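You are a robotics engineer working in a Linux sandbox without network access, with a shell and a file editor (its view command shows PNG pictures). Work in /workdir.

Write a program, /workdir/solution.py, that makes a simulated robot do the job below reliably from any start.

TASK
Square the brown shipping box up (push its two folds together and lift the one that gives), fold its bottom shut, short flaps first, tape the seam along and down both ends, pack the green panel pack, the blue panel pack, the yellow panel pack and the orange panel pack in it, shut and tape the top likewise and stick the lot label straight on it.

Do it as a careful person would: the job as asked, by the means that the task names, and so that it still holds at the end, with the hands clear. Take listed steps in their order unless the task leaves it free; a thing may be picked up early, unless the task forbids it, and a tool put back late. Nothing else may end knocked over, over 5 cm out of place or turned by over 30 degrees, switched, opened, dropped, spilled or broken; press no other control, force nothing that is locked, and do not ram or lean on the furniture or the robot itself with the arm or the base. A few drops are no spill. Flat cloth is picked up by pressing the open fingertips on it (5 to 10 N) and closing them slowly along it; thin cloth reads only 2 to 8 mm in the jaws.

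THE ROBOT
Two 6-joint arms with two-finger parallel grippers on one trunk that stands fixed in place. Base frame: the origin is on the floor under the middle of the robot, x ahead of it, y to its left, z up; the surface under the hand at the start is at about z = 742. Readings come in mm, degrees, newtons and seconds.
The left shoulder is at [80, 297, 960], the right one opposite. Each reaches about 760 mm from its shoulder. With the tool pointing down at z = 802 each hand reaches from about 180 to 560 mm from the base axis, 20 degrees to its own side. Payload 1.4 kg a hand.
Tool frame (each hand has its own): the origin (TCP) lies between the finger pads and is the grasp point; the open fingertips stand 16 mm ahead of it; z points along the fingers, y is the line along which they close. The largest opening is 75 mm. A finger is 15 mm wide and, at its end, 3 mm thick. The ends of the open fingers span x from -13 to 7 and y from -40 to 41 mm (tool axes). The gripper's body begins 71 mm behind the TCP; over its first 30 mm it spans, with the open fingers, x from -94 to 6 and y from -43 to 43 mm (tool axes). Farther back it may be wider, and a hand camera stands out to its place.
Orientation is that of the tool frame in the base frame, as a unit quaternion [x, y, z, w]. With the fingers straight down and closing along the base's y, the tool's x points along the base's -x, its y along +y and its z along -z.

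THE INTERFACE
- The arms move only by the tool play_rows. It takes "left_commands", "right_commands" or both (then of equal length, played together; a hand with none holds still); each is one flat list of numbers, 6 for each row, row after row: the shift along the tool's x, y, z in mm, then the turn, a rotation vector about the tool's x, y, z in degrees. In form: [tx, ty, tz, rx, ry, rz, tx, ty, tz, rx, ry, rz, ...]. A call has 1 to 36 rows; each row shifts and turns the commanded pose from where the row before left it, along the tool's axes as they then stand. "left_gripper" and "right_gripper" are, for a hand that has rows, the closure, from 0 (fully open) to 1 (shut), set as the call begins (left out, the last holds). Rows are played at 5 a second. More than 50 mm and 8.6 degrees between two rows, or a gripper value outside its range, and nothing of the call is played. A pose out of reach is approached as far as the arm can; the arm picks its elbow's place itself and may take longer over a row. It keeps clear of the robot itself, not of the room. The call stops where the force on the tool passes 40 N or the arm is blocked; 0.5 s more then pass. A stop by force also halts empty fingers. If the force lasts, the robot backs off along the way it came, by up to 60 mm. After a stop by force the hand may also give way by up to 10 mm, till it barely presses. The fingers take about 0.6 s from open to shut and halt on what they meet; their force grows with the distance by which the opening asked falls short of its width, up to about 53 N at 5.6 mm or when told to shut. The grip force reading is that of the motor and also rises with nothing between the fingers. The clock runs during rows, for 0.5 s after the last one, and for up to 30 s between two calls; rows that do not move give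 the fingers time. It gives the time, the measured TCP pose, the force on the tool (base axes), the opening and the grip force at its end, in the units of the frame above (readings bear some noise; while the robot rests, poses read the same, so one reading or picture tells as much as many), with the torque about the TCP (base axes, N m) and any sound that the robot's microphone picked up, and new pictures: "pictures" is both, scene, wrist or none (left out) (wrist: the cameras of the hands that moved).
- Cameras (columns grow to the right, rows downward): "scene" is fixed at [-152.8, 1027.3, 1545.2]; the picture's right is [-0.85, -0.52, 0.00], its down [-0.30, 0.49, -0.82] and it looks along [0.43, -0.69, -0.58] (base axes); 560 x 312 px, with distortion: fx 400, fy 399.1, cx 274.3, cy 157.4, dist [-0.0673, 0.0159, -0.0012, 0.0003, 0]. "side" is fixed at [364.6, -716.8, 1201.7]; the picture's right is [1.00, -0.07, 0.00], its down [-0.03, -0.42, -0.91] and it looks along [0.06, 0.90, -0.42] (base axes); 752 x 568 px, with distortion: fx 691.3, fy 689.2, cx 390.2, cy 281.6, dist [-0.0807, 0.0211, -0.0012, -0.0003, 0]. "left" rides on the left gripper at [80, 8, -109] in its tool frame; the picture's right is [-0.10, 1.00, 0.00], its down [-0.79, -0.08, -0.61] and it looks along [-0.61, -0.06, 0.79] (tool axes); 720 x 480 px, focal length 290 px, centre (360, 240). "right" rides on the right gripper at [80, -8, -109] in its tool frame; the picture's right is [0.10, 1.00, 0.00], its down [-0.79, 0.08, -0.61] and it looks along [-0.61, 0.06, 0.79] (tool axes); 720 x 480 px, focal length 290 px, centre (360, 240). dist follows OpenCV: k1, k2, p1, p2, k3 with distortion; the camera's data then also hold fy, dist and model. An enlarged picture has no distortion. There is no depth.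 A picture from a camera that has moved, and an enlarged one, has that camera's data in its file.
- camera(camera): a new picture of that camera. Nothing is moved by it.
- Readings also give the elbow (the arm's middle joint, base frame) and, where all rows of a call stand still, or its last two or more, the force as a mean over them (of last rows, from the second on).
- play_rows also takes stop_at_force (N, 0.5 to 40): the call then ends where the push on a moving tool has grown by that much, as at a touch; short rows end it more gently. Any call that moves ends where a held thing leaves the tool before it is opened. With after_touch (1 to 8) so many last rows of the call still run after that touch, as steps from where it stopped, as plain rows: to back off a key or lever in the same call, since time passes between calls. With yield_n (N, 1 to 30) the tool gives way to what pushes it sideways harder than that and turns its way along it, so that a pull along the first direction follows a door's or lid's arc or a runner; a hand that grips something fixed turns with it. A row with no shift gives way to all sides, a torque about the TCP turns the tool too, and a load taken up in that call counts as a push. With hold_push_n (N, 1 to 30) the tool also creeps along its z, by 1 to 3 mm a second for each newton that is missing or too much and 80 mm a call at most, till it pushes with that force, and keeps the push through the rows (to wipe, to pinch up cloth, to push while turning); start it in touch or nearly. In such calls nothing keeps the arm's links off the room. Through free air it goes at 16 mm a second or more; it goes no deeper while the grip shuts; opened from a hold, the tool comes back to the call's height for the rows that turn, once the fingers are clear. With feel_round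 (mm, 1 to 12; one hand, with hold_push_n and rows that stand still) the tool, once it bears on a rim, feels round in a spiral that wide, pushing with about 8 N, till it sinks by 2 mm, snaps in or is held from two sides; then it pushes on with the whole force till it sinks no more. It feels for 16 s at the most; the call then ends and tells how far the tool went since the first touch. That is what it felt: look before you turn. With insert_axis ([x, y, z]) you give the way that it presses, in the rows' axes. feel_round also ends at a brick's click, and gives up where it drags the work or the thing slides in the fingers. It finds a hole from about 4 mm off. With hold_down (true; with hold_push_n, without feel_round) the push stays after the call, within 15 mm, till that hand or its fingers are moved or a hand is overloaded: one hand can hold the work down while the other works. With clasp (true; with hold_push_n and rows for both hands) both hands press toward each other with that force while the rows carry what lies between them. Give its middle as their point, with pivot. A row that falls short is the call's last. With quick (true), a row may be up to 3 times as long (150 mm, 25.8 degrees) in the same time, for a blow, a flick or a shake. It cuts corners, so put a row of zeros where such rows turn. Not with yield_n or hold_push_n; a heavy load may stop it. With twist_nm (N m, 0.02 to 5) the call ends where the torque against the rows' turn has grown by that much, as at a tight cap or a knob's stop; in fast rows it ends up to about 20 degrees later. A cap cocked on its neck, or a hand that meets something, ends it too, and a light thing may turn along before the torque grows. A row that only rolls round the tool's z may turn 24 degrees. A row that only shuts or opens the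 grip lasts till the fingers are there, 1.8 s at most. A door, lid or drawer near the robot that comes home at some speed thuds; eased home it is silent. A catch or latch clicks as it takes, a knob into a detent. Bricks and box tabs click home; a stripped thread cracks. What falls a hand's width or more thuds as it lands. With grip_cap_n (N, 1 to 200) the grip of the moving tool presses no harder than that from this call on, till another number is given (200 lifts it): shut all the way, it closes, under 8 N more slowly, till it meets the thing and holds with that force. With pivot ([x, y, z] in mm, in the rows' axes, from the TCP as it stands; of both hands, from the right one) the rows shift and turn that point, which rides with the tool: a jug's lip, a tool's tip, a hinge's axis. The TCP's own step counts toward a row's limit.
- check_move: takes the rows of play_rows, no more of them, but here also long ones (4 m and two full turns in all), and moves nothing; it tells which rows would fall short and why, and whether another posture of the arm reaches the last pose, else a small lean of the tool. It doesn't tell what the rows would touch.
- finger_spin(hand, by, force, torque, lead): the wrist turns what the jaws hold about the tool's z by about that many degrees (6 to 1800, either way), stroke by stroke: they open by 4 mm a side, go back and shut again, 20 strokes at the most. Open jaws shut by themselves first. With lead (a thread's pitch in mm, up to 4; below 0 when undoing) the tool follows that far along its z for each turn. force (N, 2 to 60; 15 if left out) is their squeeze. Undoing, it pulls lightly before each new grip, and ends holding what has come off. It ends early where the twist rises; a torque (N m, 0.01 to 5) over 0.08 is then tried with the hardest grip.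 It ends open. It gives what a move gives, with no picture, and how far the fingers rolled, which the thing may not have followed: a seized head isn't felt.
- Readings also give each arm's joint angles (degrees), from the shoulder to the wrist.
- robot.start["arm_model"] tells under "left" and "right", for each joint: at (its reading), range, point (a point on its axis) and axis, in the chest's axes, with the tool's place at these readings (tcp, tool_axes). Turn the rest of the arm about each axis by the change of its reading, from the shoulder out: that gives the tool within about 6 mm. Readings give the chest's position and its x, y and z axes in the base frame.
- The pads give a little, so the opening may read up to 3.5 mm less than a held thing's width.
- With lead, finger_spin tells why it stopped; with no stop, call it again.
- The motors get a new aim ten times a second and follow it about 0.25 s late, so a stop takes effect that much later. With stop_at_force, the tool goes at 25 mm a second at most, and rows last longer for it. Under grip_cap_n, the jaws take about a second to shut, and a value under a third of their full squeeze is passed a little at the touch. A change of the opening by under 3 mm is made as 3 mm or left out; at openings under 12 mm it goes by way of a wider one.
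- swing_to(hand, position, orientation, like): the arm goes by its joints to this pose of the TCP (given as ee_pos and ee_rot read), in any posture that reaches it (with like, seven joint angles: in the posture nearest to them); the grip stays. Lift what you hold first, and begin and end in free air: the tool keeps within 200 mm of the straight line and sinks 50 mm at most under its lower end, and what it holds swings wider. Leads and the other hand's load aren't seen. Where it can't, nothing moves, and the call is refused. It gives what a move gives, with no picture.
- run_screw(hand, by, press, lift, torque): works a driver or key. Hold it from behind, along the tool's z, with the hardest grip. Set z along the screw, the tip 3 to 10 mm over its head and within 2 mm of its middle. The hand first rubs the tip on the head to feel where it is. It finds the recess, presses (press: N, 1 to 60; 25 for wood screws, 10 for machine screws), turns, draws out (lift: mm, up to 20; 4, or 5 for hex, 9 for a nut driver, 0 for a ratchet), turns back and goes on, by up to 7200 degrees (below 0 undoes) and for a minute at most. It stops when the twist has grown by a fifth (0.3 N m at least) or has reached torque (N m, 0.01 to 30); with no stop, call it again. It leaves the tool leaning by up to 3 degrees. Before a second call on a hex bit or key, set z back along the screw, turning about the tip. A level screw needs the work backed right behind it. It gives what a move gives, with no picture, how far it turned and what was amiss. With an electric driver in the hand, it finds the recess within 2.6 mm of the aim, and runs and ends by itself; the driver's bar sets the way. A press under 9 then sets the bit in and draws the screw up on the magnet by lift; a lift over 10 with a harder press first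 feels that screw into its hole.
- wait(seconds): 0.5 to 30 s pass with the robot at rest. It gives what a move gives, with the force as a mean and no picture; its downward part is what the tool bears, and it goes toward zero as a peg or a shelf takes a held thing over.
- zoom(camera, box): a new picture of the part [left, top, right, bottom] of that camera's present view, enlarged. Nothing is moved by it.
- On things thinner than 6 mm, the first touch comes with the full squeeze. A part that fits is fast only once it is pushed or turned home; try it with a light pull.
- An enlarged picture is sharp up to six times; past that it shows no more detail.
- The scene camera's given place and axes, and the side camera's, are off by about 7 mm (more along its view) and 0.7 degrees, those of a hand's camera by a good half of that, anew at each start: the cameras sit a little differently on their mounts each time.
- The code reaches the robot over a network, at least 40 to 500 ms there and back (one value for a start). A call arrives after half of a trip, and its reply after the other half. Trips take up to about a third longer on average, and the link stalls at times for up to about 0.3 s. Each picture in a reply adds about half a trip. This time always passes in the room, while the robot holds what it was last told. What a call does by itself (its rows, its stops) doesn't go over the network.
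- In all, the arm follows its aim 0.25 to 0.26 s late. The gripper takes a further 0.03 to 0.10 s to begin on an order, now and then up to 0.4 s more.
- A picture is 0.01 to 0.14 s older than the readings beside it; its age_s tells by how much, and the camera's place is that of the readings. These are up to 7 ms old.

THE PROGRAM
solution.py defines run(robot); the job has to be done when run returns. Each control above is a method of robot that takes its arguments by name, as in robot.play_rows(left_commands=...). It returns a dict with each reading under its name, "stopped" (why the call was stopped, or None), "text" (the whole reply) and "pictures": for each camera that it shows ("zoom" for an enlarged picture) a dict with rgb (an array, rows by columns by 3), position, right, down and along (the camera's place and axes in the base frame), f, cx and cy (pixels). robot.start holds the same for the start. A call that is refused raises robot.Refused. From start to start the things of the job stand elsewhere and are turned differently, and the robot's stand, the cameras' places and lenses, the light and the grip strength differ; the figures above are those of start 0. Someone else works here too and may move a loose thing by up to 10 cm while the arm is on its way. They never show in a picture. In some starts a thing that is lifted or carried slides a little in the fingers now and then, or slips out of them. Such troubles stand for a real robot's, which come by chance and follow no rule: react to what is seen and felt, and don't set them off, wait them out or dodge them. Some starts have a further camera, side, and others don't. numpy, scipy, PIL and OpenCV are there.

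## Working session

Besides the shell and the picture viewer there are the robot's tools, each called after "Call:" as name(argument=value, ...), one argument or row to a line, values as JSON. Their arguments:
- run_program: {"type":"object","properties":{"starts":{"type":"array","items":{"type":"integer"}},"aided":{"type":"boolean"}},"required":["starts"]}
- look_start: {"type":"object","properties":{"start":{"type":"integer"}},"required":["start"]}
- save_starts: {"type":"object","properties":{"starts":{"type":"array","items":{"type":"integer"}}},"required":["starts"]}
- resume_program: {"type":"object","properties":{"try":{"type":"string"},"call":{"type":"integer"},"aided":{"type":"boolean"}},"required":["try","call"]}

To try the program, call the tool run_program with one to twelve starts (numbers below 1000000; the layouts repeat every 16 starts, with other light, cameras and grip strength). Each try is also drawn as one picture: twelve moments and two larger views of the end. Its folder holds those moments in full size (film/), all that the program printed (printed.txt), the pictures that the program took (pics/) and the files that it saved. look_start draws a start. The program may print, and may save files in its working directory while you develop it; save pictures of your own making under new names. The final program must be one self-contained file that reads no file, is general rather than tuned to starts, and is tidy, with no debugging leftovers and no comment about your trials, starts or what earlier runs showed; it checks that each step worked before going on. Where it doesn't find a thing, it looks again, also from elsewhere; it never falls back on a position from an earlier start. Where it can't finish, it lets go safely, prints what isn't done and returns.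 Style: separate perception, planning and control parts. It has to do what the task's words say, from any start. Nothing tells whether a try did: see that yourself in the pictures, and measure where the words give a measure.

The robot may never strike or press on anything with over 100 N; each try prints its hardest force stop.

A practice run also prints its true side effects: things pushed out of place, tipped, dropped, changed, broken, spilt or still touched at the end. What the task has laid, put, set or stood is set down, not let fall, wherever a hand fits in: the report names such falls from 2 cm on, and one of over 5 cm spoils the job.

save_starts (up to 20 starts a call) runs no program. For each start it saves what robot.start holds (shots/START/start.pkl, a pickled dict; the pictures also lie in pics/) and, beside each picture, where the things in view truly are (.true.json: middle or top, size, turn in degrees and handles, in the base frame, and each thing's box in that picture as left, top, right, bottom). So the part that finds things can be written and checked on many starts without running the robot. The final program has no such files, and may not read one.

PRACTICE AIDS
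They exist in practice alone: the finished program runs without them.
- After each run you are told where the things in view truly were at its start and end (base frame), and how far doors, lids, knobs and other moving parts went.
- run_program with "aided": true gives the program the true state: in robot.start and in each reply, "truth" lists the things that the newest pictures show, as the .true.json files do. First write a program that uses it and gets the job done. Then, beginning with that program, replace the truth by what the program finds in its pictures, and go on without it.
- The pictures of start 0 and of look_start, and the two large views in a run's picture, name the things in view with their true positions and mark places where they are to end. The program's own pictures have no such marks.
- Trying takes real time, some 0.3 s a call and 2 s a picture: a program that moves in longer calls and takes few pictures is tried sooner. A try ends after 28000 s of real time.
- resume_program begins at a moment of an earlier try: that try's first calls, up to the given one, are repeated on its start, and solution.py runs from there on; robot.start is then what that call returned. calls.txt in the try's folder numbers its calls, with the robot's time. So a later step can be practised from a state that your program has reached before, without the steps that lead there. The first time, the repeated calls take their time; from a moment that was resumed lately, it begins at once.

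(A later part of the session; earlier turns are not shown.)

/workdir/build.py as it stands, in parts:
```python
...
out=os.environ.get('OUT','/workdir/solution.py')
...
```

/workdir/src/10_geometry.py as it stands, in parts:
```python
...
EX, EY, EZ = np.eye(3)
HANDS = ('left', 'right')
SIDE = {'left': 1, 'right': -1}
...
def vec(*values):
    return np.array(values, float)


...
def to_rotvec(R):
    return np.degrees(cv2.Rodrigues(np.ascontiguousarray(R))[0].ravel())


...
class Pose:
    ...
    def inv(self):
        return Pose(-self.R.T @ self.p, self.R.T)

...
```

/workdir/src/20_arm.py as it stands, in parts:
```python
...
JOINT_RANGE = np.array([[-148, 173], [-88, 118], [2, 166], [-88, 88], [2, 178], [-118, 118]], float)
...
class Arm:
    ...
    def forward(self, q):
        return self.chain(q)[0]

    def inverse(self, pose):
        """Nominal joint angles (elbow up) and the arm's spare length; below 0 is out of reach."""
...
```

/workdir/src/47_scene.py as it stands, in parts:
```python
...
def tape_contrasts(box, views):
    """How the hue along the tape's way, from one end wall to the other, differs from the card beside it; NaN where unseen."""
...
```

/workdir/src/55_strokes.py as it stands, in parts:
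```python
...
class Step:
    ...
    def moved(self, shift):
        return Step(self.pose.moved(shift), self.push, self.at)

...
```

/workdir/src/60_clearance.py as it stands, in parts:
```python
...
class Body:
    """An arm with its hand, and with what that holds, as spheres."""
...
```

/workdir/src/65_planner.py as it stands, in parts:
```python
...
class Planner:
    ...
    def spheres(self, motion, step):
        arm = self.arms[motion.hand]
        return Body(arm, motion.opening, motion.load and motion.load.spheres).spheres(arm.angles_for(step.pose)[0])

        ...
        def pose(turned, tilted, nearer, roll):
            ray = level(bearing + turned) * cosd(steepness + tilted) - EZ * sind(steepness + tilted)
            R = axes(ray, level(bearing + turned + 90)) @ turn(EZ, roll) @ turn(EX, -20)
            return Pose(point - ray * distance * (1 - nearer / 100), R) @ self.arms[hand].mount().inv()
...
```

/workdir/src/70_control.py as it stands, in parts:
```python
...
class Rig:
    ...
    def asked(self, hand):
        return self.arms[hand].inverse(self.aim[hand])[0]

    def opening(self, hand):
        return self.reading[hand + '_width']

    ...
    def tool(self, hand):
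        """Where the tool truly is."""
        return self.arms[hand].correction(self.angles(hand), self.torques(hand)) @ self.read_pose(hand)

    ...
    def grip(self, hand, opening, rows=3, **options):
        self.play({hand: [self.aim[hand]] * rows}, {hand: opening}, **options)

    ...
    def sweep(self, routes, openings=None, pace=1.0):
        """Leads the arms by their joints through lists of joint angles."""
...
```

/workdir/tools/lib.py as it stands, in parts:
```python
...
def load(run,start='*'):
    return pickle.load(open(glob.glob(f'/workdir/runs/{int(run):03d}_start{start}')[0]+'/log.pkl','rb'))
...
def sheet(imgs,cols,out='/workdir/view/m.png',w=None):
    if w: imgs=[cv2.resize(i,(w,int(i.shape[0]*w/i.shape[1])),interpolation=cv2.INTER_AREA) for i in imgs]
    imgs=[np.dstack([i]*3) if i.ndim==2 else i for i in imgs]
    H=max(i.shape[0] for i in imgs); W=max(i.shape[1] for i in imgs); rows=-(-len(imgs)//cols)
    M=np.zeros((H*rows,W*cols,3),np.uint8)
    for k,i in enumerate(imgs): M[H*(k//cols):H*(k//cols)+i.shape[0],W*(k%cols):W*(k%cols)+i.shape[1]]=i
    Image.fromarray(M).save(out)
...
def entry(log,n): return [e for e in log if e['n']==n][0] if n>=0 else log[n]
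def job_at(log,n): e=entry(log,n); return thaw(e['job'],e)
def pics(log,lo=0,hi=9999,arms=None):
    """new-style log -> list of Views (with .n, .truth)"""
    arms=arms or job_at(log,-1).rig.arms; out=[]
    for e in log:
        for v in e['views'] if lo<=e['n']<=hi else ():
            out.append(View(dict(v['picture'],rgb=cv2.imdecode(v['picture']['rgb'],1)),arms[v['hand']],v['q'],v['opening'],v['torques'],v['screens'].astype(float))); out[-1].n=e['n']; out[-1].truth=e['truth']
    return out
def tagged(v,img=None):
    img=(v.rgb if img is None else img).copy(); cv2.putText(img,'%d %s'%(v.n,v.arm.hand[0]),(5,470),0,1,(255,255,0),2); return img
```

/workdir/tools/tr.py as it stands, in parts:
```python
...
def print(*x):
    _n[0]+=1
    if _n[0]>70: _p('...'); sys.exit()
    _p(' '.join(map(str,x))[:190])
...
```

```bash
cd /workdir && for r in "72 71" "72 75" "72 78" "73 80" "73 69" "73 94" "73 67" "73 72" "73 79"; do echo == $r; python3 tools/tp.py $r | grep "roll_on" | awk 'NR%6==1||NR%6==2||NR%6==3' | cut -d' ' -f1,4- | cut -c1-100 | sed 's/overshoot right/ov/; s/ t90 F90.90//; s/gap[0-9]*//' | head -9; done
```

```text
== 72 71
305 1,8,0 y-1 t91 F90/90 R 123,-3,-44 sw10 skew1/-0 F-5,-0,4   ov 1.04
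306 1,8,0 y-1 t91 F90/90 R 125,-5,-16 sw10 skew1/0 F1,1,5  rip
307 3,7,-0 y-1 R 108,0,19 sw9 skew-0/-1 F-2,0,-2  rip ov -4.12
563 0,-0,0 y-0 R 123,3,-44 sw10 skew0/-0 F-5,0,4  rip ov 1.69
564 0,-0,0 y-0 R 125,1,-12 sw10 skew-0/-0 F-0,-1,5  rip
565 0,-0,0 y-0 R 106,8,19 sw9 skew-0/-1 F-1,-1,-3  rip ov -5.72
== 72 75
223 2,3,0 y-0 R 125,-2,-44 sw10 skew0/-0 F-4,-0,4   ov -1.84
224 2,3,-0 y-0 R 128,-5,-13 sw10 skew0/0 F0,1,5  rip
225 2,3,-0 y-0 R 110,3,21 sw9 skew-0/-1 F-1,-2,-1  rip ov -6.54
498 2,1,0 y-0 R 125,-1,-43 sw10 skew0/-0 F-6,-1,5  rip ov -1.5
499 2,1,0 y-0 R 126,-3,-15 sw10 skew0/0 F-0,0,6  snap, rip
500 2,1,0 y-0 R 110,7,23 sw9 skew-0/-2 F-2,-1,-2  rip ov -9.57
== 72 78
206 -3,5,-0 y1 R 127,-8,-45 sw10 skew-1/-0 F-5,0,3  rip ov 0.44
207 -3,5,-0 y1 R 129,-9,-15 sw10 skew-2/0 F0,1,5  rip
208 -3,5,-0 y1 R 113,-2,20 sw8 skew-2/-1 F-1,-1,-2  rip ov -5.74
463 -5,3,0 y1 R 126,-4,-42 sw10 skew0/-0 F-4,-0,3  rip ov 3.61
464 -5,3,0 y1 R 127,-4,-13 sw10 skew-1/-0 F-0,0,4  rip
465 -5,3,0 y1 R 113,1,21 sw9 skew-1/-1 F-1,0,-2  rip ov -7.04
== 73 80
185 5,-4,-0 y0 R 119,5,-42 sw10 skew0/-0 F-5,-1,4  rip ov 0.76
186 5,-4,-0 y0 R 121,4,-14 sw10 skew-0/0 F-1,0,4  rip
187 5,-4,-0 y0 R 102,8,18 sw9 skew-0/-1 F-2,-0,-4  rip ov -3.69
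448 5,-3,0 y1 R 119,2,-45 sw10 skew-0/-0 F-5,-0,7  rip ov 1.49
449 5,-3,0 y1 R 122,1,-16 sw10 skew-1/-0 F-2,-3,4  snap, rip
450 5,-3,0 y1 R 102,7,18 sw9 skew-1/-1 F1,-0,-3  rip ov -4.85
495 15,-1,0 y-0 R 119,6,-43 sw9 skew-1/-1 F-6,-1,3  rip ov -8.63
496 15,-1,0 y-0 R 121,3,-13 sw9 skew-0/-0 F1,1,5  rip
497 15,-1,0 y-0 R 90,6,19 sw9 skew-0/-1 F-1,-0,-2  rip ov -5.06
== 73 69
203 4,1,-0 y-0 R 122,3,-41 sw10 skew0/-1 F-5,0,4  rip ov -1.34
204 4,1,-0 y-0 R 123,0,-13 sw10 skew-0/0 F0,-0,3  rip
205 4,1,-0 y-0 R 101,4,20 sw9 skew-0/-1 F-1,-0,-3  rip ov -5.55
499 5,-1,0 y-0 R 121,5,-43 sw10 skew1/-1 F-5,-1,4  rip ov -0.33
500 5,-1,0 y-0 R 123,0,-14 sw10 skew0/0 F2,3,5  rip
501 5,-1,0 y-0 R 101,7,21 sw10 skew-0/-1 F-0,-0,-2  rip ov -7.18
== 73 94
207 -1,7,-0 y0 R 126,-10,-47 sw11 skew-1/0 F-4,1,4   ov 0.33
208 -1,7,-0 y0 R 126,-11,-16 sw11 skew-1/1 F1,1,4  
209 -1,7,-0 y0 R 108,-6,15 sw10 skew-1/-0 F-1,-1,-2   ov -0.02
255 -1,7,-0 y1 R 128,-9,-44 sw10 skew-0/-0 F-6,1,4  rip ov -2.22
256 -1,7,-0 y1 R 128,-11,-17 sw10 skew-1/0 F3,1,5  rip
257 -1,7,-0 y1 R 112,-4,19 sw8 skew-2/-1 F-2,-1,-3  rip ov -4.71
561 -5,5,0 y0 R 128,-5,-44 sw10 skew-0/-0 F-6,-1,4  rip ov 2.2
562 -5,5,0 y0 R 130,-6,-13 sw10 skew-1/-0 F2,2,4  rip
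563 -5,5,0 y0 R 129,-27,-22 sw8 skew-4/5 F-3,-1,3  rip ov 35.58
== 73 67
181 3,7,-0 y0 R 122,-5,-41 sw10 skew-0/-1 F-5,-2,3  rip ov -0.16
182 3,7,-0 y0 R 125,-7,-12 sw10 skew-1/-0 F-2,-2,5  rip
183 3,7,-0 y0 R 104,-5,18 sw10 skew-1/-0 F-2,-1,-2  rip ov -3.55
247 11,8,-0 y-1 R 122,-3,-40 sw9 skew-0/-1 F-6,-1,4  rip ov -7.75
248 11,8,-0 y-1 R 124,-6,-13 sw10 skew-0/-0 F-1,-1,3  rip
249 11,8,-0 y-1 R 96,-6,18 sw9 skew0/-0 F-1,-0,-2  rip ov -3.17
299 9,7,-0 y-1 R 122,-4,-40 sw9 skew1/-1 F-6,-1,3  rip ov -6.05
300 9,7,-0 y-1 R 125,-6,-12 sw10 skew0/0 F-0,-1,4  rip
301 9,7,-0 y-1 R 96,-5,17 sw10 skew1/-0 F-1,-1,-3  rip ov -2.96
== 73 72
199 5,4,-0 y1 R 123,-6,-44 sw10 skew-1/0 F-4,-0,6   ov -2.34
200 5,4,-0 y1 R 125,-6,-15 sw10 skew-1/0 F-0,-0,5  rip
201 5,4,-0 y1 R 105,-0,22 sw8 skew-1/-1 F-1,0,-3  rip ov -7.85
436 1,-0,0 y1 R 122,1,-44 sw10 skew0/-0 F-5,1,3  rip ov 2.26
437 1,-0,0 y1 R 123,-1,-13 sw10 skew-0/-0 F-1,-1,5  snap, rip
438 1,-0,0 y1 R 124,-19,-20 sw7 skew-4/5 F-3,1,3   ov 33.41
== 73 79
207 -2,2,-0 y-0 R 126,-2,-45 sw10 skew1/0 F-5,1,5   ov 1.14
208 -2,2,-0 y-0 R 128,-4,-16 sw10 skew-0/1 F-2,-2,4  rip
209 -2,2,-0 y-0 R 111,3,20 sw9 skew-0/-1 F-0,-0,-2  rip ov -5.05
466 -1,2,0 y0 R 125,-2,-46 sw10 skew0/-0 F-5,-0,5  rip ov 1.45
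467 -1,2,0 y0 R 126,-4,-16 sw10 skew-0/0 F-0,1,5  snap, rip
468 -1,2,0 y0 R 127,-23,-19 sw7 skew-4/5 F-2,2,4  rip, rip ov 32.97
```

```bash
cd /workdir && cat > /tmp/a.py <<'E'
exec(open('/workdir/tools/lib.py').read())
for s,ns in ((79,(466,467,468,469)),(72,(437,438)),(80,(449,450))):
    L=load(73,s)
    for n in ns:
        e=entry(L,n); j=job_at(L,n); g=j.rig
        print(s,n,j.spot.p[:2],j.scene['box'].pose.p[:2],np.array(e['right_joint angles']),g.asked('right'),[(k,v) for k,v in e.items() if 'reach' in k or 'hand' in k])
for s,ns in ((80,(307,460,507)),(67,(407,413,416)),(72,(495,504))):
    L=load(73,s)
    for n in ns:
        e=entry(L,n); h='left' if 'left_commands' in e['args'] else 'right'
        print(s,n,e['where'][-3:],e['args'],np.array(e[h+'_joint angles']),e[h+'_ee_pos'],[v for k,v in e.items() if 'reach' in k])
E
python3 /tmp/a.py | cut -c1-420
```

```text
79 466 [410. -20.] [407.  -16.5] [  5.4  23.3   0.  129.5 -63.1  54.1   9.4] [  7.2  21.9 129.5 -63.9  49.6  16.2] []
79 467 [410. -20.] [407.  -16.5] [  5.5  17.5   0.  127.9 -55.7  55.3   8.5] [  5.6  15.6 126.5 -60.6  55.4   9. ] []
79 468 [410. -20.] [407.  -16.5] [  7.7  12.1   0.  129.3 -45.7  60.7   2.9] [  8.5  11.6 128.9 -48.3  58.2   6.2] []
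79 469 [410. -20.] [407.  -16.5] [ 17.8   8.1   0.  138.1 -50.7  75.9  -7.6] [ 20.2   6.2 138.4 -51.2  69.8   1.5] []
72 437 [395. -20.] [395.6 -18.5] [  3.4  12.4   0.  134.7 -62.2  50.5  11.7] [  3.6  10.9 133.3 -66.8  50.8  11.8] []
72 438 [395. -20.] [395.6 -18.5] [  5.9   7.2   0.  136.  -52.   56.2   5.8] [  6.5   6.2 135.4 -53.8  53.5   8.9] []
80 449 [410.  20.] [408.7  22.1] [  8.9  13.5   0.  131.3 -59.2  56.9  11.9] [  9.2  11.7 129.7 -64.   56.9  12.1] []
80 450 [410.  20.] [408.7  22.1] [ 12.2   7.4   0.  130.8 -53.2  60.4  12. ] [ 12.4   7.9 131.4 -50.6  60.    9.4] []
80 307 ['pack', 'go', 'travel'] {'left_commands': 8} [-13.1  -4.2   0.  100.8  87.5  88.4  -9.8] [245.2, 346.0, 1017.9] ['row 8 (row 8: joint 4 at its end (1 is at the shoulder); short by 5.0 mm and 1.0 degrees)']
80 460 ['tape', 'lay_tape', 'travel'] {'left_commands': 10} [-13.2  -4.4   0.  101.3  87.5  88.   -8.5] [242.8, 343.7, 1017.0] ['row 10 (row 10: joint 4 at its end (1 is at the shoulder); short by 6.0 mm and 1.0 degrees)']
80 507 ['tape', 'lay_tape', 'travel'] {'left_commands': 10} [-13.7  -4.5   0.  101.4  87.3  87.5  -8.9] [243.5, 344.3, 1016.7] ['row 10 (row 10: joint 4 at its end (1 is at the shoulder); short by 7.0 mm and 1.0 degrees)']
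67 407 ['move_pack', 'take_pack', 'take'] {'left_commands': 7} [  9.2 -26.    0.  155.2  47.1  89.9 100.5] [206.8, 232.3, 850.1] ["row 1 (row 1: the arm would meet the robot's body; short by 10.0 mm and 0.0 degrees)"]
67 413 ['move_pack', 'take_pack', 'take'] {'left_commands': 7} [  9.6 -25.2   0.  155.3  46.4  90.1 100.8] [207.3, 231.4, 847.7] ["row 1 (row 1: the arm would meet the robot's body; short by 6.0 mm and 0.0 degrees)"]
67 416 ['take', 'go', 'travel'] {'left_gripper': 0.12, 'left_commands': 29} [ 24.1 -30.1   0.  144.2  46.1  86.   20.4] [211.6, 202.7, 904.6] ["row 15 (row 15: the arm would meet the robot's body; short by 2.0 mm and 8.0 degrees)"]
72 495 ['perform', 'go', 'travel'] {'left_commands': 20} [-26.1  17.1   0.  136.8  54.7  64.1  -4.4] [191.9, 287.1, 842.1] ["row 18 (row 18: the arm would meet the robot's body; short by 8.0 mm and 6.0 degrees)"]
72 504 ['perform', 'go', 'travel'] {'left_commands': 20} [-26.1  17.6   0.  137.1  54.3  63.9  -3.8] [191.0, 285.9, 840.6] ["row 18 (row 18: the arm would meet the robot's body; short by 8.0 mm and 6.0 degrees)"]
```

```bash
cd /workdir && for r in "72 75" "73 80" "73 69" "73 67"; do echo == $r; python3 tools/tp.py $r | grep " R " | grep -v "travel\|look" | cut -d' ' -f1,4- | cut -c1-100 | sed 's/overshoot right/ov/; s/ t90 F90.90//; s/skew//' | head -19; done; cat > /tmp/a.py <<'E'
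exec(open('/workdir/tools/lib.py').read())
L=load(73,67); ims=[]
for lo,hi in ((203,209),(269,275)):
    v=pics(L,lo,hi)[-2:]; ims+=[tagged(x) for x in v]; print(tape_contrasts(job_at(L,hi).scene['box'].pose,v)*100, job_at(L,hi).scene['box'].joints)
sheet(ims,2,w=600)
E
python3 /tmp/a.py
```

```text
== 72 75
223 2,3,0 y-0 R 125,-2,-44 sw10 0/-0 F-4,-0,4 gap175  ov -1.84
224 2,3,-0 y-0 R 128,-5,-13 sw10 0/0 F0,1,5 gap171 rip
225 2,3,-0 y-0 R 110,3,21 sw9 -0/-1 F-1,-2,-1 gap144 rip ov -6.54
226 2,3,-0 y-0 R 53,1,22 sw4 -1/-1 F-1,0,-4 gap89 rip
230 2,3,-0 y-0 R -90,-2,23 sw-35 -0/-1 F-1,0,-3 gap23 rip, rip, rip, rip, rip
231 2,3,-0 y-0 R -98,-3,22 sw-38 -0/-1 F-1,-0,3 gap21 
232 10,2,-0 y3 R -125,-1,-4 sw-48 -5/0 F4,-0,4 gap33 rip ov 10.51
233 22,4,-0 y5 R -162,10,-35 sw-35 -5/-1 F-2,2,5 gap36 rip, snap
236 22,4,-0 y5 R -172,12,50 sw-35 -5/-0 F-0,-0,5 gap105 
498 2,1,0 y-0 R 125,-1,-43 sw10 0/-0 F-6,-1,5 gap176 rip ov -1.5
499 2,1,0 y-0 R 126,-3,-15 sw10 0/0 F-0,0,6 gap172 snap, rip
500 2,1,0 y-0 R 110,7,23 sw9 -0/-2 F-2,-1,-2 gap144 rip ov -9.57
501 2,1,0 y-0 R 54,4,24 sw4 -1/-1 F-1,-0,-3 gap90 rip
505 2,1,0 y-0 R -90,1,25 sw-35 -0/-1 F-1,1,-5 gap28 rip, rip, rip, rip, rip, rip
506 2,1,0 y-0 R -99,1,23 sw-38 -0/-1 F-0,1,3 gap29 
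507 2,1,0 y-0 R -127,1,-6 sw-47 -0/-1 F4,0,4 gap32 rip ov 0.35
508 2,1,0 y-0 R -153,-0,-35 sw-35 -0/-1 F-2,-0,5 gap24 rip, snap, rip, snap
511 2,1,0 y-0 R -152,-1,51 sw-35 0/0 F-0,1,6 gap105 
== 73 80
185 5,-4,-0 y0 R 119,5,-42 sw10 0/-0 F-5,-1,4 gap174 rip ov 0.76
186 5,-4,-0 y0 R 121,4,-14 sw10 -0/0 F-1,0,4 gap169 rip
187 5,-4,-0 y0 R 102,8,18 sw9 -0/-1 F-2,-0,-4 gap141 rip ov -3.69
188 5,-4,-0 y0 R 49,7,18 sw4 -1/-0 F-1,-1,-3 gap91 rip
192 5,-4,-0 y0 R -91,3,17 sw-36 -1/-0 F0,-0,-1 gap28 rip, rip, rip, rip, rip, rip
193 5,-4,-0 y0 R -101,2,17 sw-39 -1/-0 F-0,1,4 gap24 
194 6,-3,-0 y0 R -130,4,-7 sw-47 -1/-1 F4,-1,3 gap21 rip ov 0.7
195 6,-3,-0 y0 R -155,3,-37 sw-35 -0/-1 F-0,-0,3 gap29 rip, snap
198 6,-3,-0 y0 R -157,6,47 sw-36 -0/-0 F1,-1,4 gap71 
448 5,-3,0 y1 R 119,2,-45 sw10 -0/-0 F-5,-0,7 gap177 rip ov 1.49
449 5,-3,0 y1 R 122,1,-16 sw10 -1/-0 F-2,-3,4 gap173 snap, rip
450 5,-3,0 y1 R 102,7,18 sw9 -1/-1 F1,-0,-3 gap144 rip ov -4.85
451 5,-3,0 y1 R 48,4,18 sw4 -1/-0 F-1,-0,-3 gap92 rip
455 5,-3,0 y1 R -93,4,17 sw-36 -2/-0 F-3,1,-4 gap31 rip, rip, rip, rip, rip
456 5,-3,0 y1 R -102,6,18 sw-38 -1/-0 F-0,-1,3 gap32 
457 5,-3,0 y1 R -129,5,-9 sw-48 -1/-0 F5,0,3 gap27 rip ov 0.74
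458 5,-3,0 y1 R -158,7,-37 sw-35 -1/-1 F-1,0,5 gap25 rip, snap, rip, snap
495 15,-1,0 y-0 R 119,6,-43 sw9 -1/-1 F-6,-1,3 gap189 rip ov -8.63
496 15,-1,0 y-0 R 121,3,-13 sw9 -0/-0 F1,1,5 gap188 rip
== 73 69
203 4,1,-0 y-0 R 122,3,-41 sw10 0/-1 F-5,0,4 gap178 rip ov -1.34
204 4,1,-0 y-0 R 123,0,-13 sw10 -0/0 F0,-0,3 gap175 rip
205 4,1,-0 y-0 R 101,4,20 sw9 -0/-1 F-1,-0,-3 gap143 rip ov -5.55
206 4,1,-0 y-0 R 47,2,21 sw4 -1/0 F0,-0,-2 gap92 rip, rip
210 4,1,-0 y-0 R -91,2,22 sw-36 -1/-1 F-1,2,-3 gap24 rip, rip, rip, rip, rip
211 4,1,-0 y-0 R -100,4,23 sw-39 -0/-1 F-0,1,3 gap19 
212 12,1,-0 y2 R -128,2,-6 sw-49 -4/-0 F4,-0,3 gap33 rip ov 8.95
213 22,1,-0 y3 R -163,10,-37 sw-35 -3/-0 F-1,1,5 gap35 rip, snap
216 22,1,-0 y3 R -172,11,49 sw-35 -3/-0 F-0,-1,6 gap107 
499 5,-1,0 y-0 R 121,5,-43 sw10 1/-1 F-5,-1,4 gap175 rip ov -0.33
500 5,-1,0 y-0 R 123,0,-14 sw10 0/0 F2,3,5 gap172 rip
501 5,-1,0 y-0 R 101,7,21 sw10 -0/-1 F-0,-0,-2 gap139 rip ov -7.18
502 5,-1,0 y-0 R 48,3,22 sw4 -0/-0 F-1,-1,-2 gap90 rip
506 5,-1,0 y-0 R -95,2,22 sw-35 -0/-1 F-0,0,-3 gap32 rip, rip, rip, rip, rip, rip
507 5,-1,0 y-0 R -99,3,24 sw-39 -0/-1 F-0,-1,3 gap31 
508 5,-1,0 y-0 R -130,1,-9 sw-47 0/-0 F5,1,4 gap30 rip ov -0.25
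509 5,-1,0 y-0 R -156,0,-39 sw-35 1/-0 F-0,0,4 gap27 rip, snap, rip, snap
512 5,-1,0 y-0 R -158,2,48 sw-35 1/-0 F-1,-0,5 gap100 
== 73 67
181 3,7,-0 y0 R 122,-5,-41 sw10 -0/-1 F-5,-2,3 gap178 rip ov -0.16
182 3,7,-0 y0 R 125,-7,-12 sw10 -1/-0 F-2,-2,5 gap175 rip
183 3,7,-0 y0 R 104,-5,18 sw10 -1/-0 F-2,-1,-2 gap145 rip ov -3.55
184 3,7,-0 y0 R 51,-6,19 sw4 -1/-0 F-0,0,-3 gap94 rip
188 3,5,-0 y0 R -92,-5,19 sw-36 -1/-1 F-3,2,-2 gap47 rip, rip, rip, rip, rip
189 3,5,-0 y0 R -102,-4,20 sw-38 -1/-1 F-2,2,6 gap47 
190 15,2,0 y8 R -127,10,-6 sw-49 -10/0 F3,-1,4 gap29 rip ov 12.86
191 24,3,-0 y11 R -160,30,-36 sw-35 -11/-1 F-1,1,4 gap36 snap
194 24,-3,-0 y11 R -172,42,50 sw-35 -11/-1 F-0,-0,6 gap125 
247 11,8,-0 y-1 R 122,-3,-40 sw9 -0/-1 F-6,-1,4 gap191 rip ov -7.75
248 11,8,-0 y-1 R 124,-6,-13 sw10 -0/-0 F-1,-1,3 gap187 rip
249 11,8,-0 y-1 R 96,-6,18 sw9 0/-0 F-1,-0,-2 gap149 rip ov -3.17
250 11,8,-0 y-1 R 41,-6,19 sw4 -0/-0 F-2,0,-3 gap93 rip, rip
254 10,8,-0 y-1 R -98,-8,19 sw-36 -0/-0 F-2,2,-3 gap38 rip, rip, rip, rip, rip
255 11,8,-0 y-1 R -108,-8,20 sw-38 0/-1 F-1,0,3 gap44 rip
256 11,8,-0 y-1 R -126,-13,-6 sw-49 -1/-0 F4,-0,4 gap23 rip ov 9.61
257 12,9,-0 y0 R -154,-7,-36 sw-35 -0/-1 F-2,2,4 gap39 rip, snap
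260 12,9,-0 y0 R -162,-6,50 sw-35 -0/-0 F-0,1,6 gap144 
299 9,7,-0 y-1 R 122,-4,-40 sw9 1/-1 F-6,-1,3 gap191 rip ov -6.05
[60.4 63.1 62.4 57.6 56.3 48.8 44.6 42.3 54.4  1.3  nan] [ 1.  90.  90.  93.  90.2]
[60.3 63.7 64.5 59.9 56.3 50.4 44.3 43.8 54.  58.   6.6] [ 0.7 90.  90.  93.4 92.3]
```

View /workdir/view/m.png

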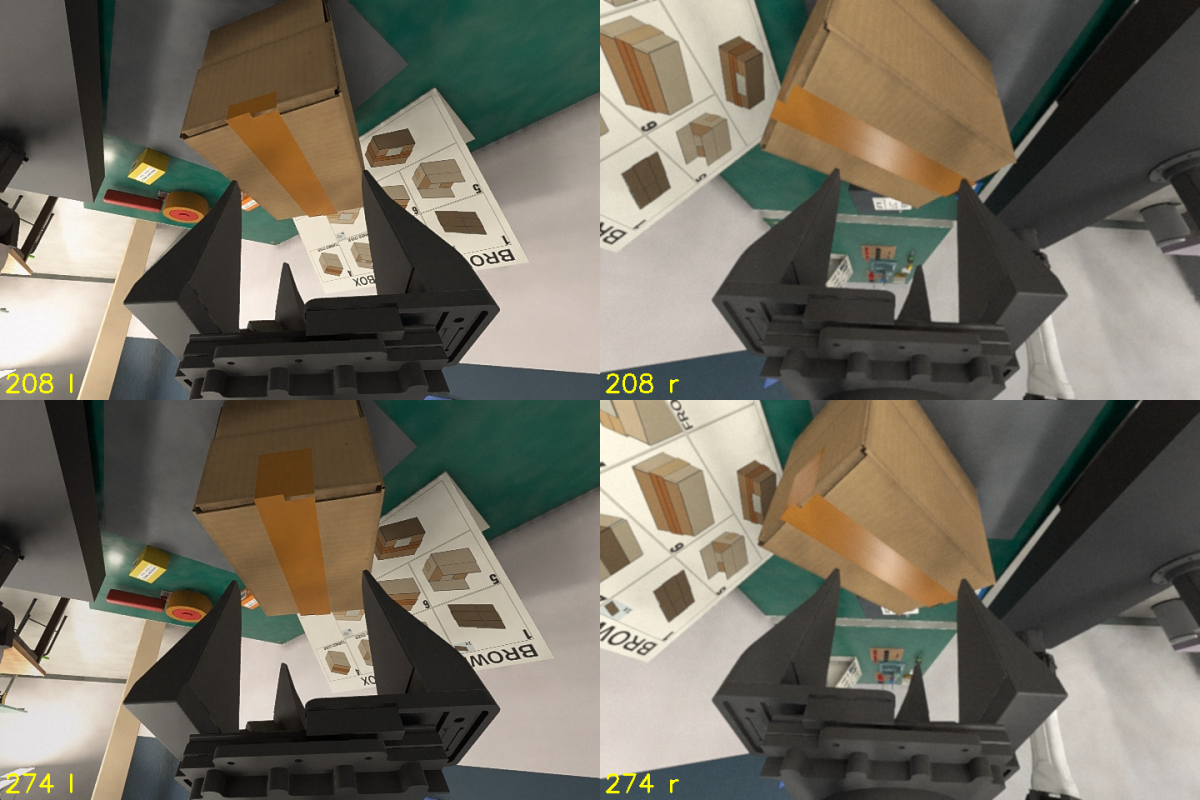

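```bash
cd /workdir && cat src/60_clearance.py; cat > /tmp/a.py <<'E'
exec(open('/workdir/tools/lib.py').read())
import re
for d in sorted(glob.glob('/workdir/runs/0[5-7]*')):
    try: L=pickle.load(open(d+'/log.pkl','rb'))
    except Exception: continue
    for e in L:
        for k,v in e.items():
            if 'out of reach' in k and 'joint' not in v:
                h=k.split()[0]; print(d[-11:],e.get('n'),h,np.array(e[h+'_joint angles'])[[0,1,3,4,5,6]],e[h+'_width'],v[:90])
E
python3 /tmp/a.py | cut -c1-190
```

```text
# ======================================================================================
# Planning: clearance and free routes
# ======================================================================================

ROUTE_MARGIN = 22.0


@lru_cache(maxsize=64)
def hand_spheres(opening):
    """The hand as spheres (x, y, z, radius) in the tool frame."""
    layers = ((12, (-9, 3), 4), (2, (-19, -8, 2), 5), (-12, (-31, -15, 0), 7), (-28, (-45, -24, -3), 9),
              (-44, (-60, -42, -23, -5), 11), (-58, (-76, -53, -30, -7), 13))
    fingers = [(x, side * (opening / 2 + .9 * r), z, r) for side in (-1, 1) for z, xs, r in layers for x in xs]
    body = [(x, y, -86, 19) for x in (-78, -55, -33, -10) for y in (-27, 0, 27)] + [(-44, 0, z, 34) for z in (-118, -142, -166)]
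    camera = [(x, 0, -114, 10) for x in (10, 26, 42, 58)] + [(82, 0, -112, 22)]
    return np.array(fingers + body + camera, float)


class Body:
    """An arm with its hand, and with what that holds, as spheres."""

    def __init__(self, arm, opening, load=None):
        self.arm = arm
        self.hand = hand_spheres(opening) if load is None else np.vstack([hand_spheres(opening), load])
        self.radii = np.r_[self.hand[:, 3], [36] * 4, [33] * 7, [45] * 6]

    def centres(self, q):
        tool, points, directions = self.arm.chain(q + self.arm.errors[:6])
        wrist = tool @ (-HAND_OFFSET, 0, -HAND_LENGTH)
        forearm = turn(directions[2], np.degrees(np.arctan2(60, 245))) @ (points[3] - points[2]) * 245 / FOREARM
        return self.arm.errors[6:9] + np.vstack([
            tool @ self.hand[:, :3], wrist + np.outer((50, 72), unit(points[4] - wrist)),
            points[3] + np.outer((-10, 10), directions[3]), points[3] - np.outer(np.linspace(.12, 1, 7), forearm),
            points[1] + np.outer(np.linspace(.25, 1, 6), points[2] - points[1])])

    def spheres(self, q):
        return np.column_stack([self.centres(q), self.radii])


def apart(spheres, others):
    return (cdist(spheres[:, :3], others[:, :3]) - spheres[:, 3:] - others[:, 3]).min()


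class Space:
    """What a moving arm has to keep clear of: blocks, and spheres of the other arm."""

    def __init__(self, blocks, spheres=None):
        self.R, self.half = np.array([b.pose.R for b in blocks]), np.array([b.half for b in blocks])[:, None]
        self.origin = np.array([b.pose.p @ b.pose.R for b in blocks])[:, None]
        self.spheres = spheres

    def gaps(self, spheres):
        """Each sphere's distance to the nearest obstacle."""
        out = np.abs(spheres[:, :3] @ self.R - self.origin) - self.half
        gaps = (np.linalg.norm(np.maximum(out, 0), axis=2) + np.minimum(out.max(2), 0)).min(0)
        if self.spheres is not None:
            gaps = np.minimum(gaps, (cdist(spheres[:, :3], self.spheres[:, :3]) - self.spheres[:, 3]).min(1))
        return gaps - spheres[:, 3]

    def clearance(self, body, q):
        return self.gaps(body.spheres(q)).min()


def find_route(body, space, start, goal):
    """Joint angles to pass, in straight joint moves, so as to get from start to goal untouched."""
    ends = [(s[:, :3], space.gaps(s) - 2) for s in (body.spheres(start), body.spheres(goal))]
    weights = vec(7, 7, 6, 4, 3, 2)       # rough mm per degree

    def free(q):
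        spheres = body.spheres(q)
        needs = [gaps + .25 * np.linalg.norm(spheres[:, :3] - centres, axis=1) for centres, gaps in ends]
        return (space.gaps(spheres) >= np.minimum(np.minimum(*needs), ROUTE_MARGIN)).all()

    def passable(a, b):
        count = int(np.linalg.norm((b - a) * weights) / 14) + 1
        order = np.argsort(np.arange(count) * .618 % 1)[::-1]
        return all(free(a + (b - a) * (k + .5) / count) for k in order)

    def shortened(route):
        if len(route) < 3:
            return route
        skip = next(k for k in range(len(route) - 1, 0, -1) if k == 1 or passable(route[0], route[k]))
        return route[:1] + shortened(route[skip:])

    if passable(start, goal):
        return [goal]
    random = np.random.default_rng(0)
    trees = [[[start]], [[goal]]]
    for attempt in range(2500):
        grown, other = trees[attempt % 2], trees[1 - attempt % 2]
        spread = vec(15, 20, 20, 25, 25, 25) * random.uniform(.2, 1 + attempt / 300)
        aim = np.clip(start + (goal - start) * random.random() + spread * random.normal(size=6), *(JOINT_RANGE + (4, -4)).T)
        branch = min(grown, key=lambda b: np.linalg.norm((b[-1] - aim) * weights))
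        new = branch[-1] + (aim - branch[-1]) * min(1, random.uniform(40, 200) / np.linalg.norm((aim - branch[-1]) * weights))
        if not (free(new) and passable(branch[-1], new)):
            continue
        grown.append(branch + [new])
        for meeting in (other[0], min(other, key=lambda b: np.linalg.norm((b[-1] - new) * weights))):
            if passable(new, meeting[-1]):
                route = grown[-1] + meeting[::-1]
                return shortened(route[::-1] if attempt % 2 else route)[1:]
    raise Setback('no free way for the %s arm' % body.arm.hand)


/053_start0 266 right [ 55.9  -4.1 158.5  -7.3 100.4 -79.3] 0.0 row 28 (row 28: the arm would meet the robot's body; short by 4.0 mm and 1.0 degrees)
/055_start0 303 right [ 75.5   4.3 124.2 -38.8 130.2 -19.1] 21.8 row 12 (row 12: the arm would meet the other arm; short by 11.0 mm and 1.0 degrees)
/056_start0 331 left [-21.9 -11.4 158.9  -7.7  76.8 -10.1] 74.8 row 15 (row 15: the arm would meet the robot's body; short by 33.0 mm and 6.0 degrees)
068_start44 281 left [ 40.9  44.3  54.1  71.4  88.1 -53.4] 45.2 row 6 (row 6: the arm would meet the other arm; short by 11.0 mm and 1.0 degrees)
068_start44 357 right [ 41.4  41.6  48.5  73.8  85.6 -46. ] 45.2 row 12 (row 12: the arm would meet the other arm; short by 3.0 mm and 2.0 degrees)
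073_start67 407 left [  9.2 -26.  155.2  47.1  89.9 100.5] 66.2 row 1 (row 1: the arm would meet the robot's body; short by 10.0 mm and 0.0 degrees)
073_start67 413 left [  9.6 -25.2 155.3  46.4  90.1 100.8] 66.2 row 1 (row 1: the arm would meet the robot's body; short by 6.0 mm and 0.0 degrees)
073_start67 416 left [ 24.1 -30.1 144.2  46.1  86.   20.4] 66.2 row 15 (row 15: the arm would meet the robot's body; short by 2.0 mm and 8.0 degrees)
073_start67 419 left [ 37.7 -17.1 148.   44.7  91.6 -46.7] 66.2 row 15 (row 15: the arm would meet the robot's body; short by 6.0 mm and 4.0 degrees)
073_start72 495 left [-26.1  17.1 136.8  54.7  64.1  -4.4] 0.0 row 18 (row 18: the arm would meet the robot's body; short by 8.0 mm and 6.0 degrees)
073_start72 504 left [-26.1  17.6 137.1  54.3  63.9  -3.8] 0.0 row 18 (row 18: the arm would meet the robot's body; short by 8.0 mm and 6.0 degrees)
073_start72 513 left [-25.9  17.8 137.4  53.6  63.4  -3.2] 0.0 row 18 (row 18: the arm would meet the robot's body; short by 9.0 mm and 6.0 degrees)
```

```bash
cd /workdir && cat > dev/x_self.py <<'E'
def main(job):
    rig=job.rig; rnd=np.random.default_rng(1); out=[]
    for hand in sorted(HANDS, key=lambda hand: -SIDE[hand] * rig.tool(hand).p[1]):
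        rig.sweep({hand:[vec(0,5,105,70,90,0)]})
    for k in range(420):
        hand='left'; arm=rig.arms[hand]
        while True:
            q=vec(rnd.uniform(-40,85),rnd.uniform(-25,45),rnd.uniform(115,155),0,rnd.uniform(55,125),rnd.uniform(-110,110)); q[3]=rnd.uniform(125,215)-q[1]-q[2]
            p=arm.forward(q); c=Body(arm,75).spheres(q)[:59]
            if not(abs(q[3])<80 and 745<p.p[2]<1100 and 150<(c[:,0]-c[:,3]).min()<200): continue
            poses=[p.moved(-EX*5*i) for i in range(30)]; ok=[]
            for x in poses:
                qq=arm.inverse(x)[0]
                if min((qq-JOINT_RANGE[:,0]).min(),(JOINT_RANGE[:,1]-qq).min())<1: break
                ok.append(x)
            if len(ok)>8: break
        mid=[arm.forward(rig.asked(hand)+(q-rig.asked(hand))*t) for t in (.2,.4,.6,.8)]
        allp=[rig.aim[hand]]+mid+ok
        rows=[float(x) for a,b in zip(allp,allp[1:]) for s in [a.inv()@b] for x in (*s.p,*to_rotvec(s.R))]
        try: r=SPY.r.check_move(**{hand+'_commands':rows})
        except Exception as e: r={'text':'EXC '+str(e)}
        out.append(([arm.inverse(x)[0] for x in allp],r['text'],rig.opening(hand)))
        if k==280: rig.grip(hand,0)
    pickle.dump(out,open('self.pkl','wb')); print(out[0][1][:120])
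E
./build.py dev/x_self.py
```

```text
(no output)
```

Call:
run_program(
  starts=[3],
  aided=true,
)

```text
start 3: the program ran to its end; ended at 147 s after 423 calls; force stops 0; side effects: none; picture: runs/074_start3/film.png
truly, at the start (base frame, mm): brown shipping box middle [343.0, -61.0, 744.0], turned -76.0 degrees; green panel pack middle [283.0, 133.0, 760.0], turned -1.0 degrees; brown shipping box inside top [299.0, -72.0, 820.0], turned -76.0 degrees; blue panel pack middle [208.0, 236.0, 760.0], turned -90.0 degrees; yellow panel pack middle [233.0, -403.0, 761.0], turned -106.0 degrees; orange panel pack middle [482.0, -419.0, 760.0], turned -102.0 degrees; lot label middle [395.0, 248.0, 815.0], turned -85.0 degrees; brown shipping box left wall middle [334.0, -27.0, 750.0], turned to 2.0 degrees (shut 90.0, open 0.0); brown shipping box left top flap middle [416.0, -7.0, 750.0], turned to 0.0 degrees (shut 90.0, open 0.0); brown shipping box left bottom flap middle [252.0, -48.0, 750.0], turned to 0.0 degrees (shut 90.0, open 0.0); brown shipping box back bottom flap middle [293.0, -228.0, 753.0], turned to 0.0 degrees (shut 90.0, open 0.0); brown shipping box front top flap middle [429.0, -40.0, 744.0], turned to 0.0 degrees (shut 90.0, open 0.0); brown shipping box right bottom flap middle [305.0, -261.0, 746.0], turned to -0.0 degrees (shut 90.0, open 0.0); brown shipping box back wall middle [379.0, -207.0, 753.0], turned to 178.0 degrees (shut 90.0, open 0.0); label feeder middle [433.0, 251.0, 777.0], turned -85.0 degrees; brown shipping box right wall middle [388.0, -241.0, 746.0], turned to 2.0 degrees (shut 90.0, open 0.0)
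truly, at the end (base frame, mm): brown shipping box middle [343.0, -61.0, 744.0], turned -76.0 degrees; green panel pack middle [283.0, 133.0, 760.0], turned -1.0 degrees; brown shipping box inside top [299.0, -72.0, 820.0], turned -76.0 degrees; blue panel pack middle [208.0, 236.0, 760.0], turned -90.0 degrees; yellow panel pack middle [233.0, -403.0, 761.0], turned -106.0 degrees; orange panel pack middle [482.0, -419.0, 760.0], turned -102.0 degrees; lot label middle [395.0, 248.0, 815.0], turned -85.0 degrees; brown shipping box right bottom flap middle [305.0, -261.0, 746.0], turned to -0.0 degrees (shut 90.0, open 0.0); brown shipping box back bottom flap middle [293.0, -228.0, 753.0], turned to 0.0 degrees (shut 90.0, open 0.0); label feeder middle [433.0, 251.0, 777.0], turned -85.0 degrees; brown shipping box right wall middle [388.0, -241.0, 746.0], turned to 2.0 degrees (shut 90.0, open 0.0); brown shipping box back wall middle [379.0, -207.0, 753.0], turned to 178.0 degrees (shut 90.0, open 0.0); brown shipping box right top flap middle [470.0, -220.0, 746.0], turned to -0.0 degrees (shut 90.0, open 0.0); brown shipping box back top flap middle [465.0, -185.0, 753.0], turned to 0.0 degrees (shut 90.0, open 0.0); brown shipping box front bottom flap middle [256.0, -83.0, 744.0], turned to 0.0 degrees (shut 90.0, open 0.0); red tape gun middle [306.0, -564.0, 769.0], turned 2.0 degrees
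truly, parts that move: brown shipping box left wall turns from 90 (shut) to 0 (open) degrees: 2 at the start, 2 to 2 on the way, 2 at the end; brown shipping box left top flap turns from 90 (shut) to 0 (open) degrees: 0 at the start, 0 to 0 on the way, 0 at the end; brown shipping box left bottom flap turns from 90 (shut) to 0 (open) degrees: 0 at the start, 0 to 0 on the way, 0 at the end; brown shipping box back bottom flap turns from 90 (shut) to 0 (open) degrees: 0 at the start, 0 to 0 on the way, 0 at the end; brown shipping box front top flap turns from 90 (shut) to 0 (open) degrees: 0 at the start, 0 to 0 on the way, 0 at the end; brown shipping box right bottom flap turns from 90 (shut) to 0 (open) degrees: -0 at the start, -0 to -0 on the way, -0 at the end; brown shipping box back wall turns from 90 (shut) to 0 (open) degrees: 178 at the start, 178 to 178 on the way, 178 at the end; brown shipping box right wall turns from 90 (shut) to 0 (open) degrees: 2 at the start, 2 to 2 on the way, 2 at the end
[3] left hand would fall short: row 14, 15, 16, 17, 18, 19, 20, 21, 22, 23, 24, 25, 26, 27, 28, 29, 30, 31, 32, 33, 34 (row
```

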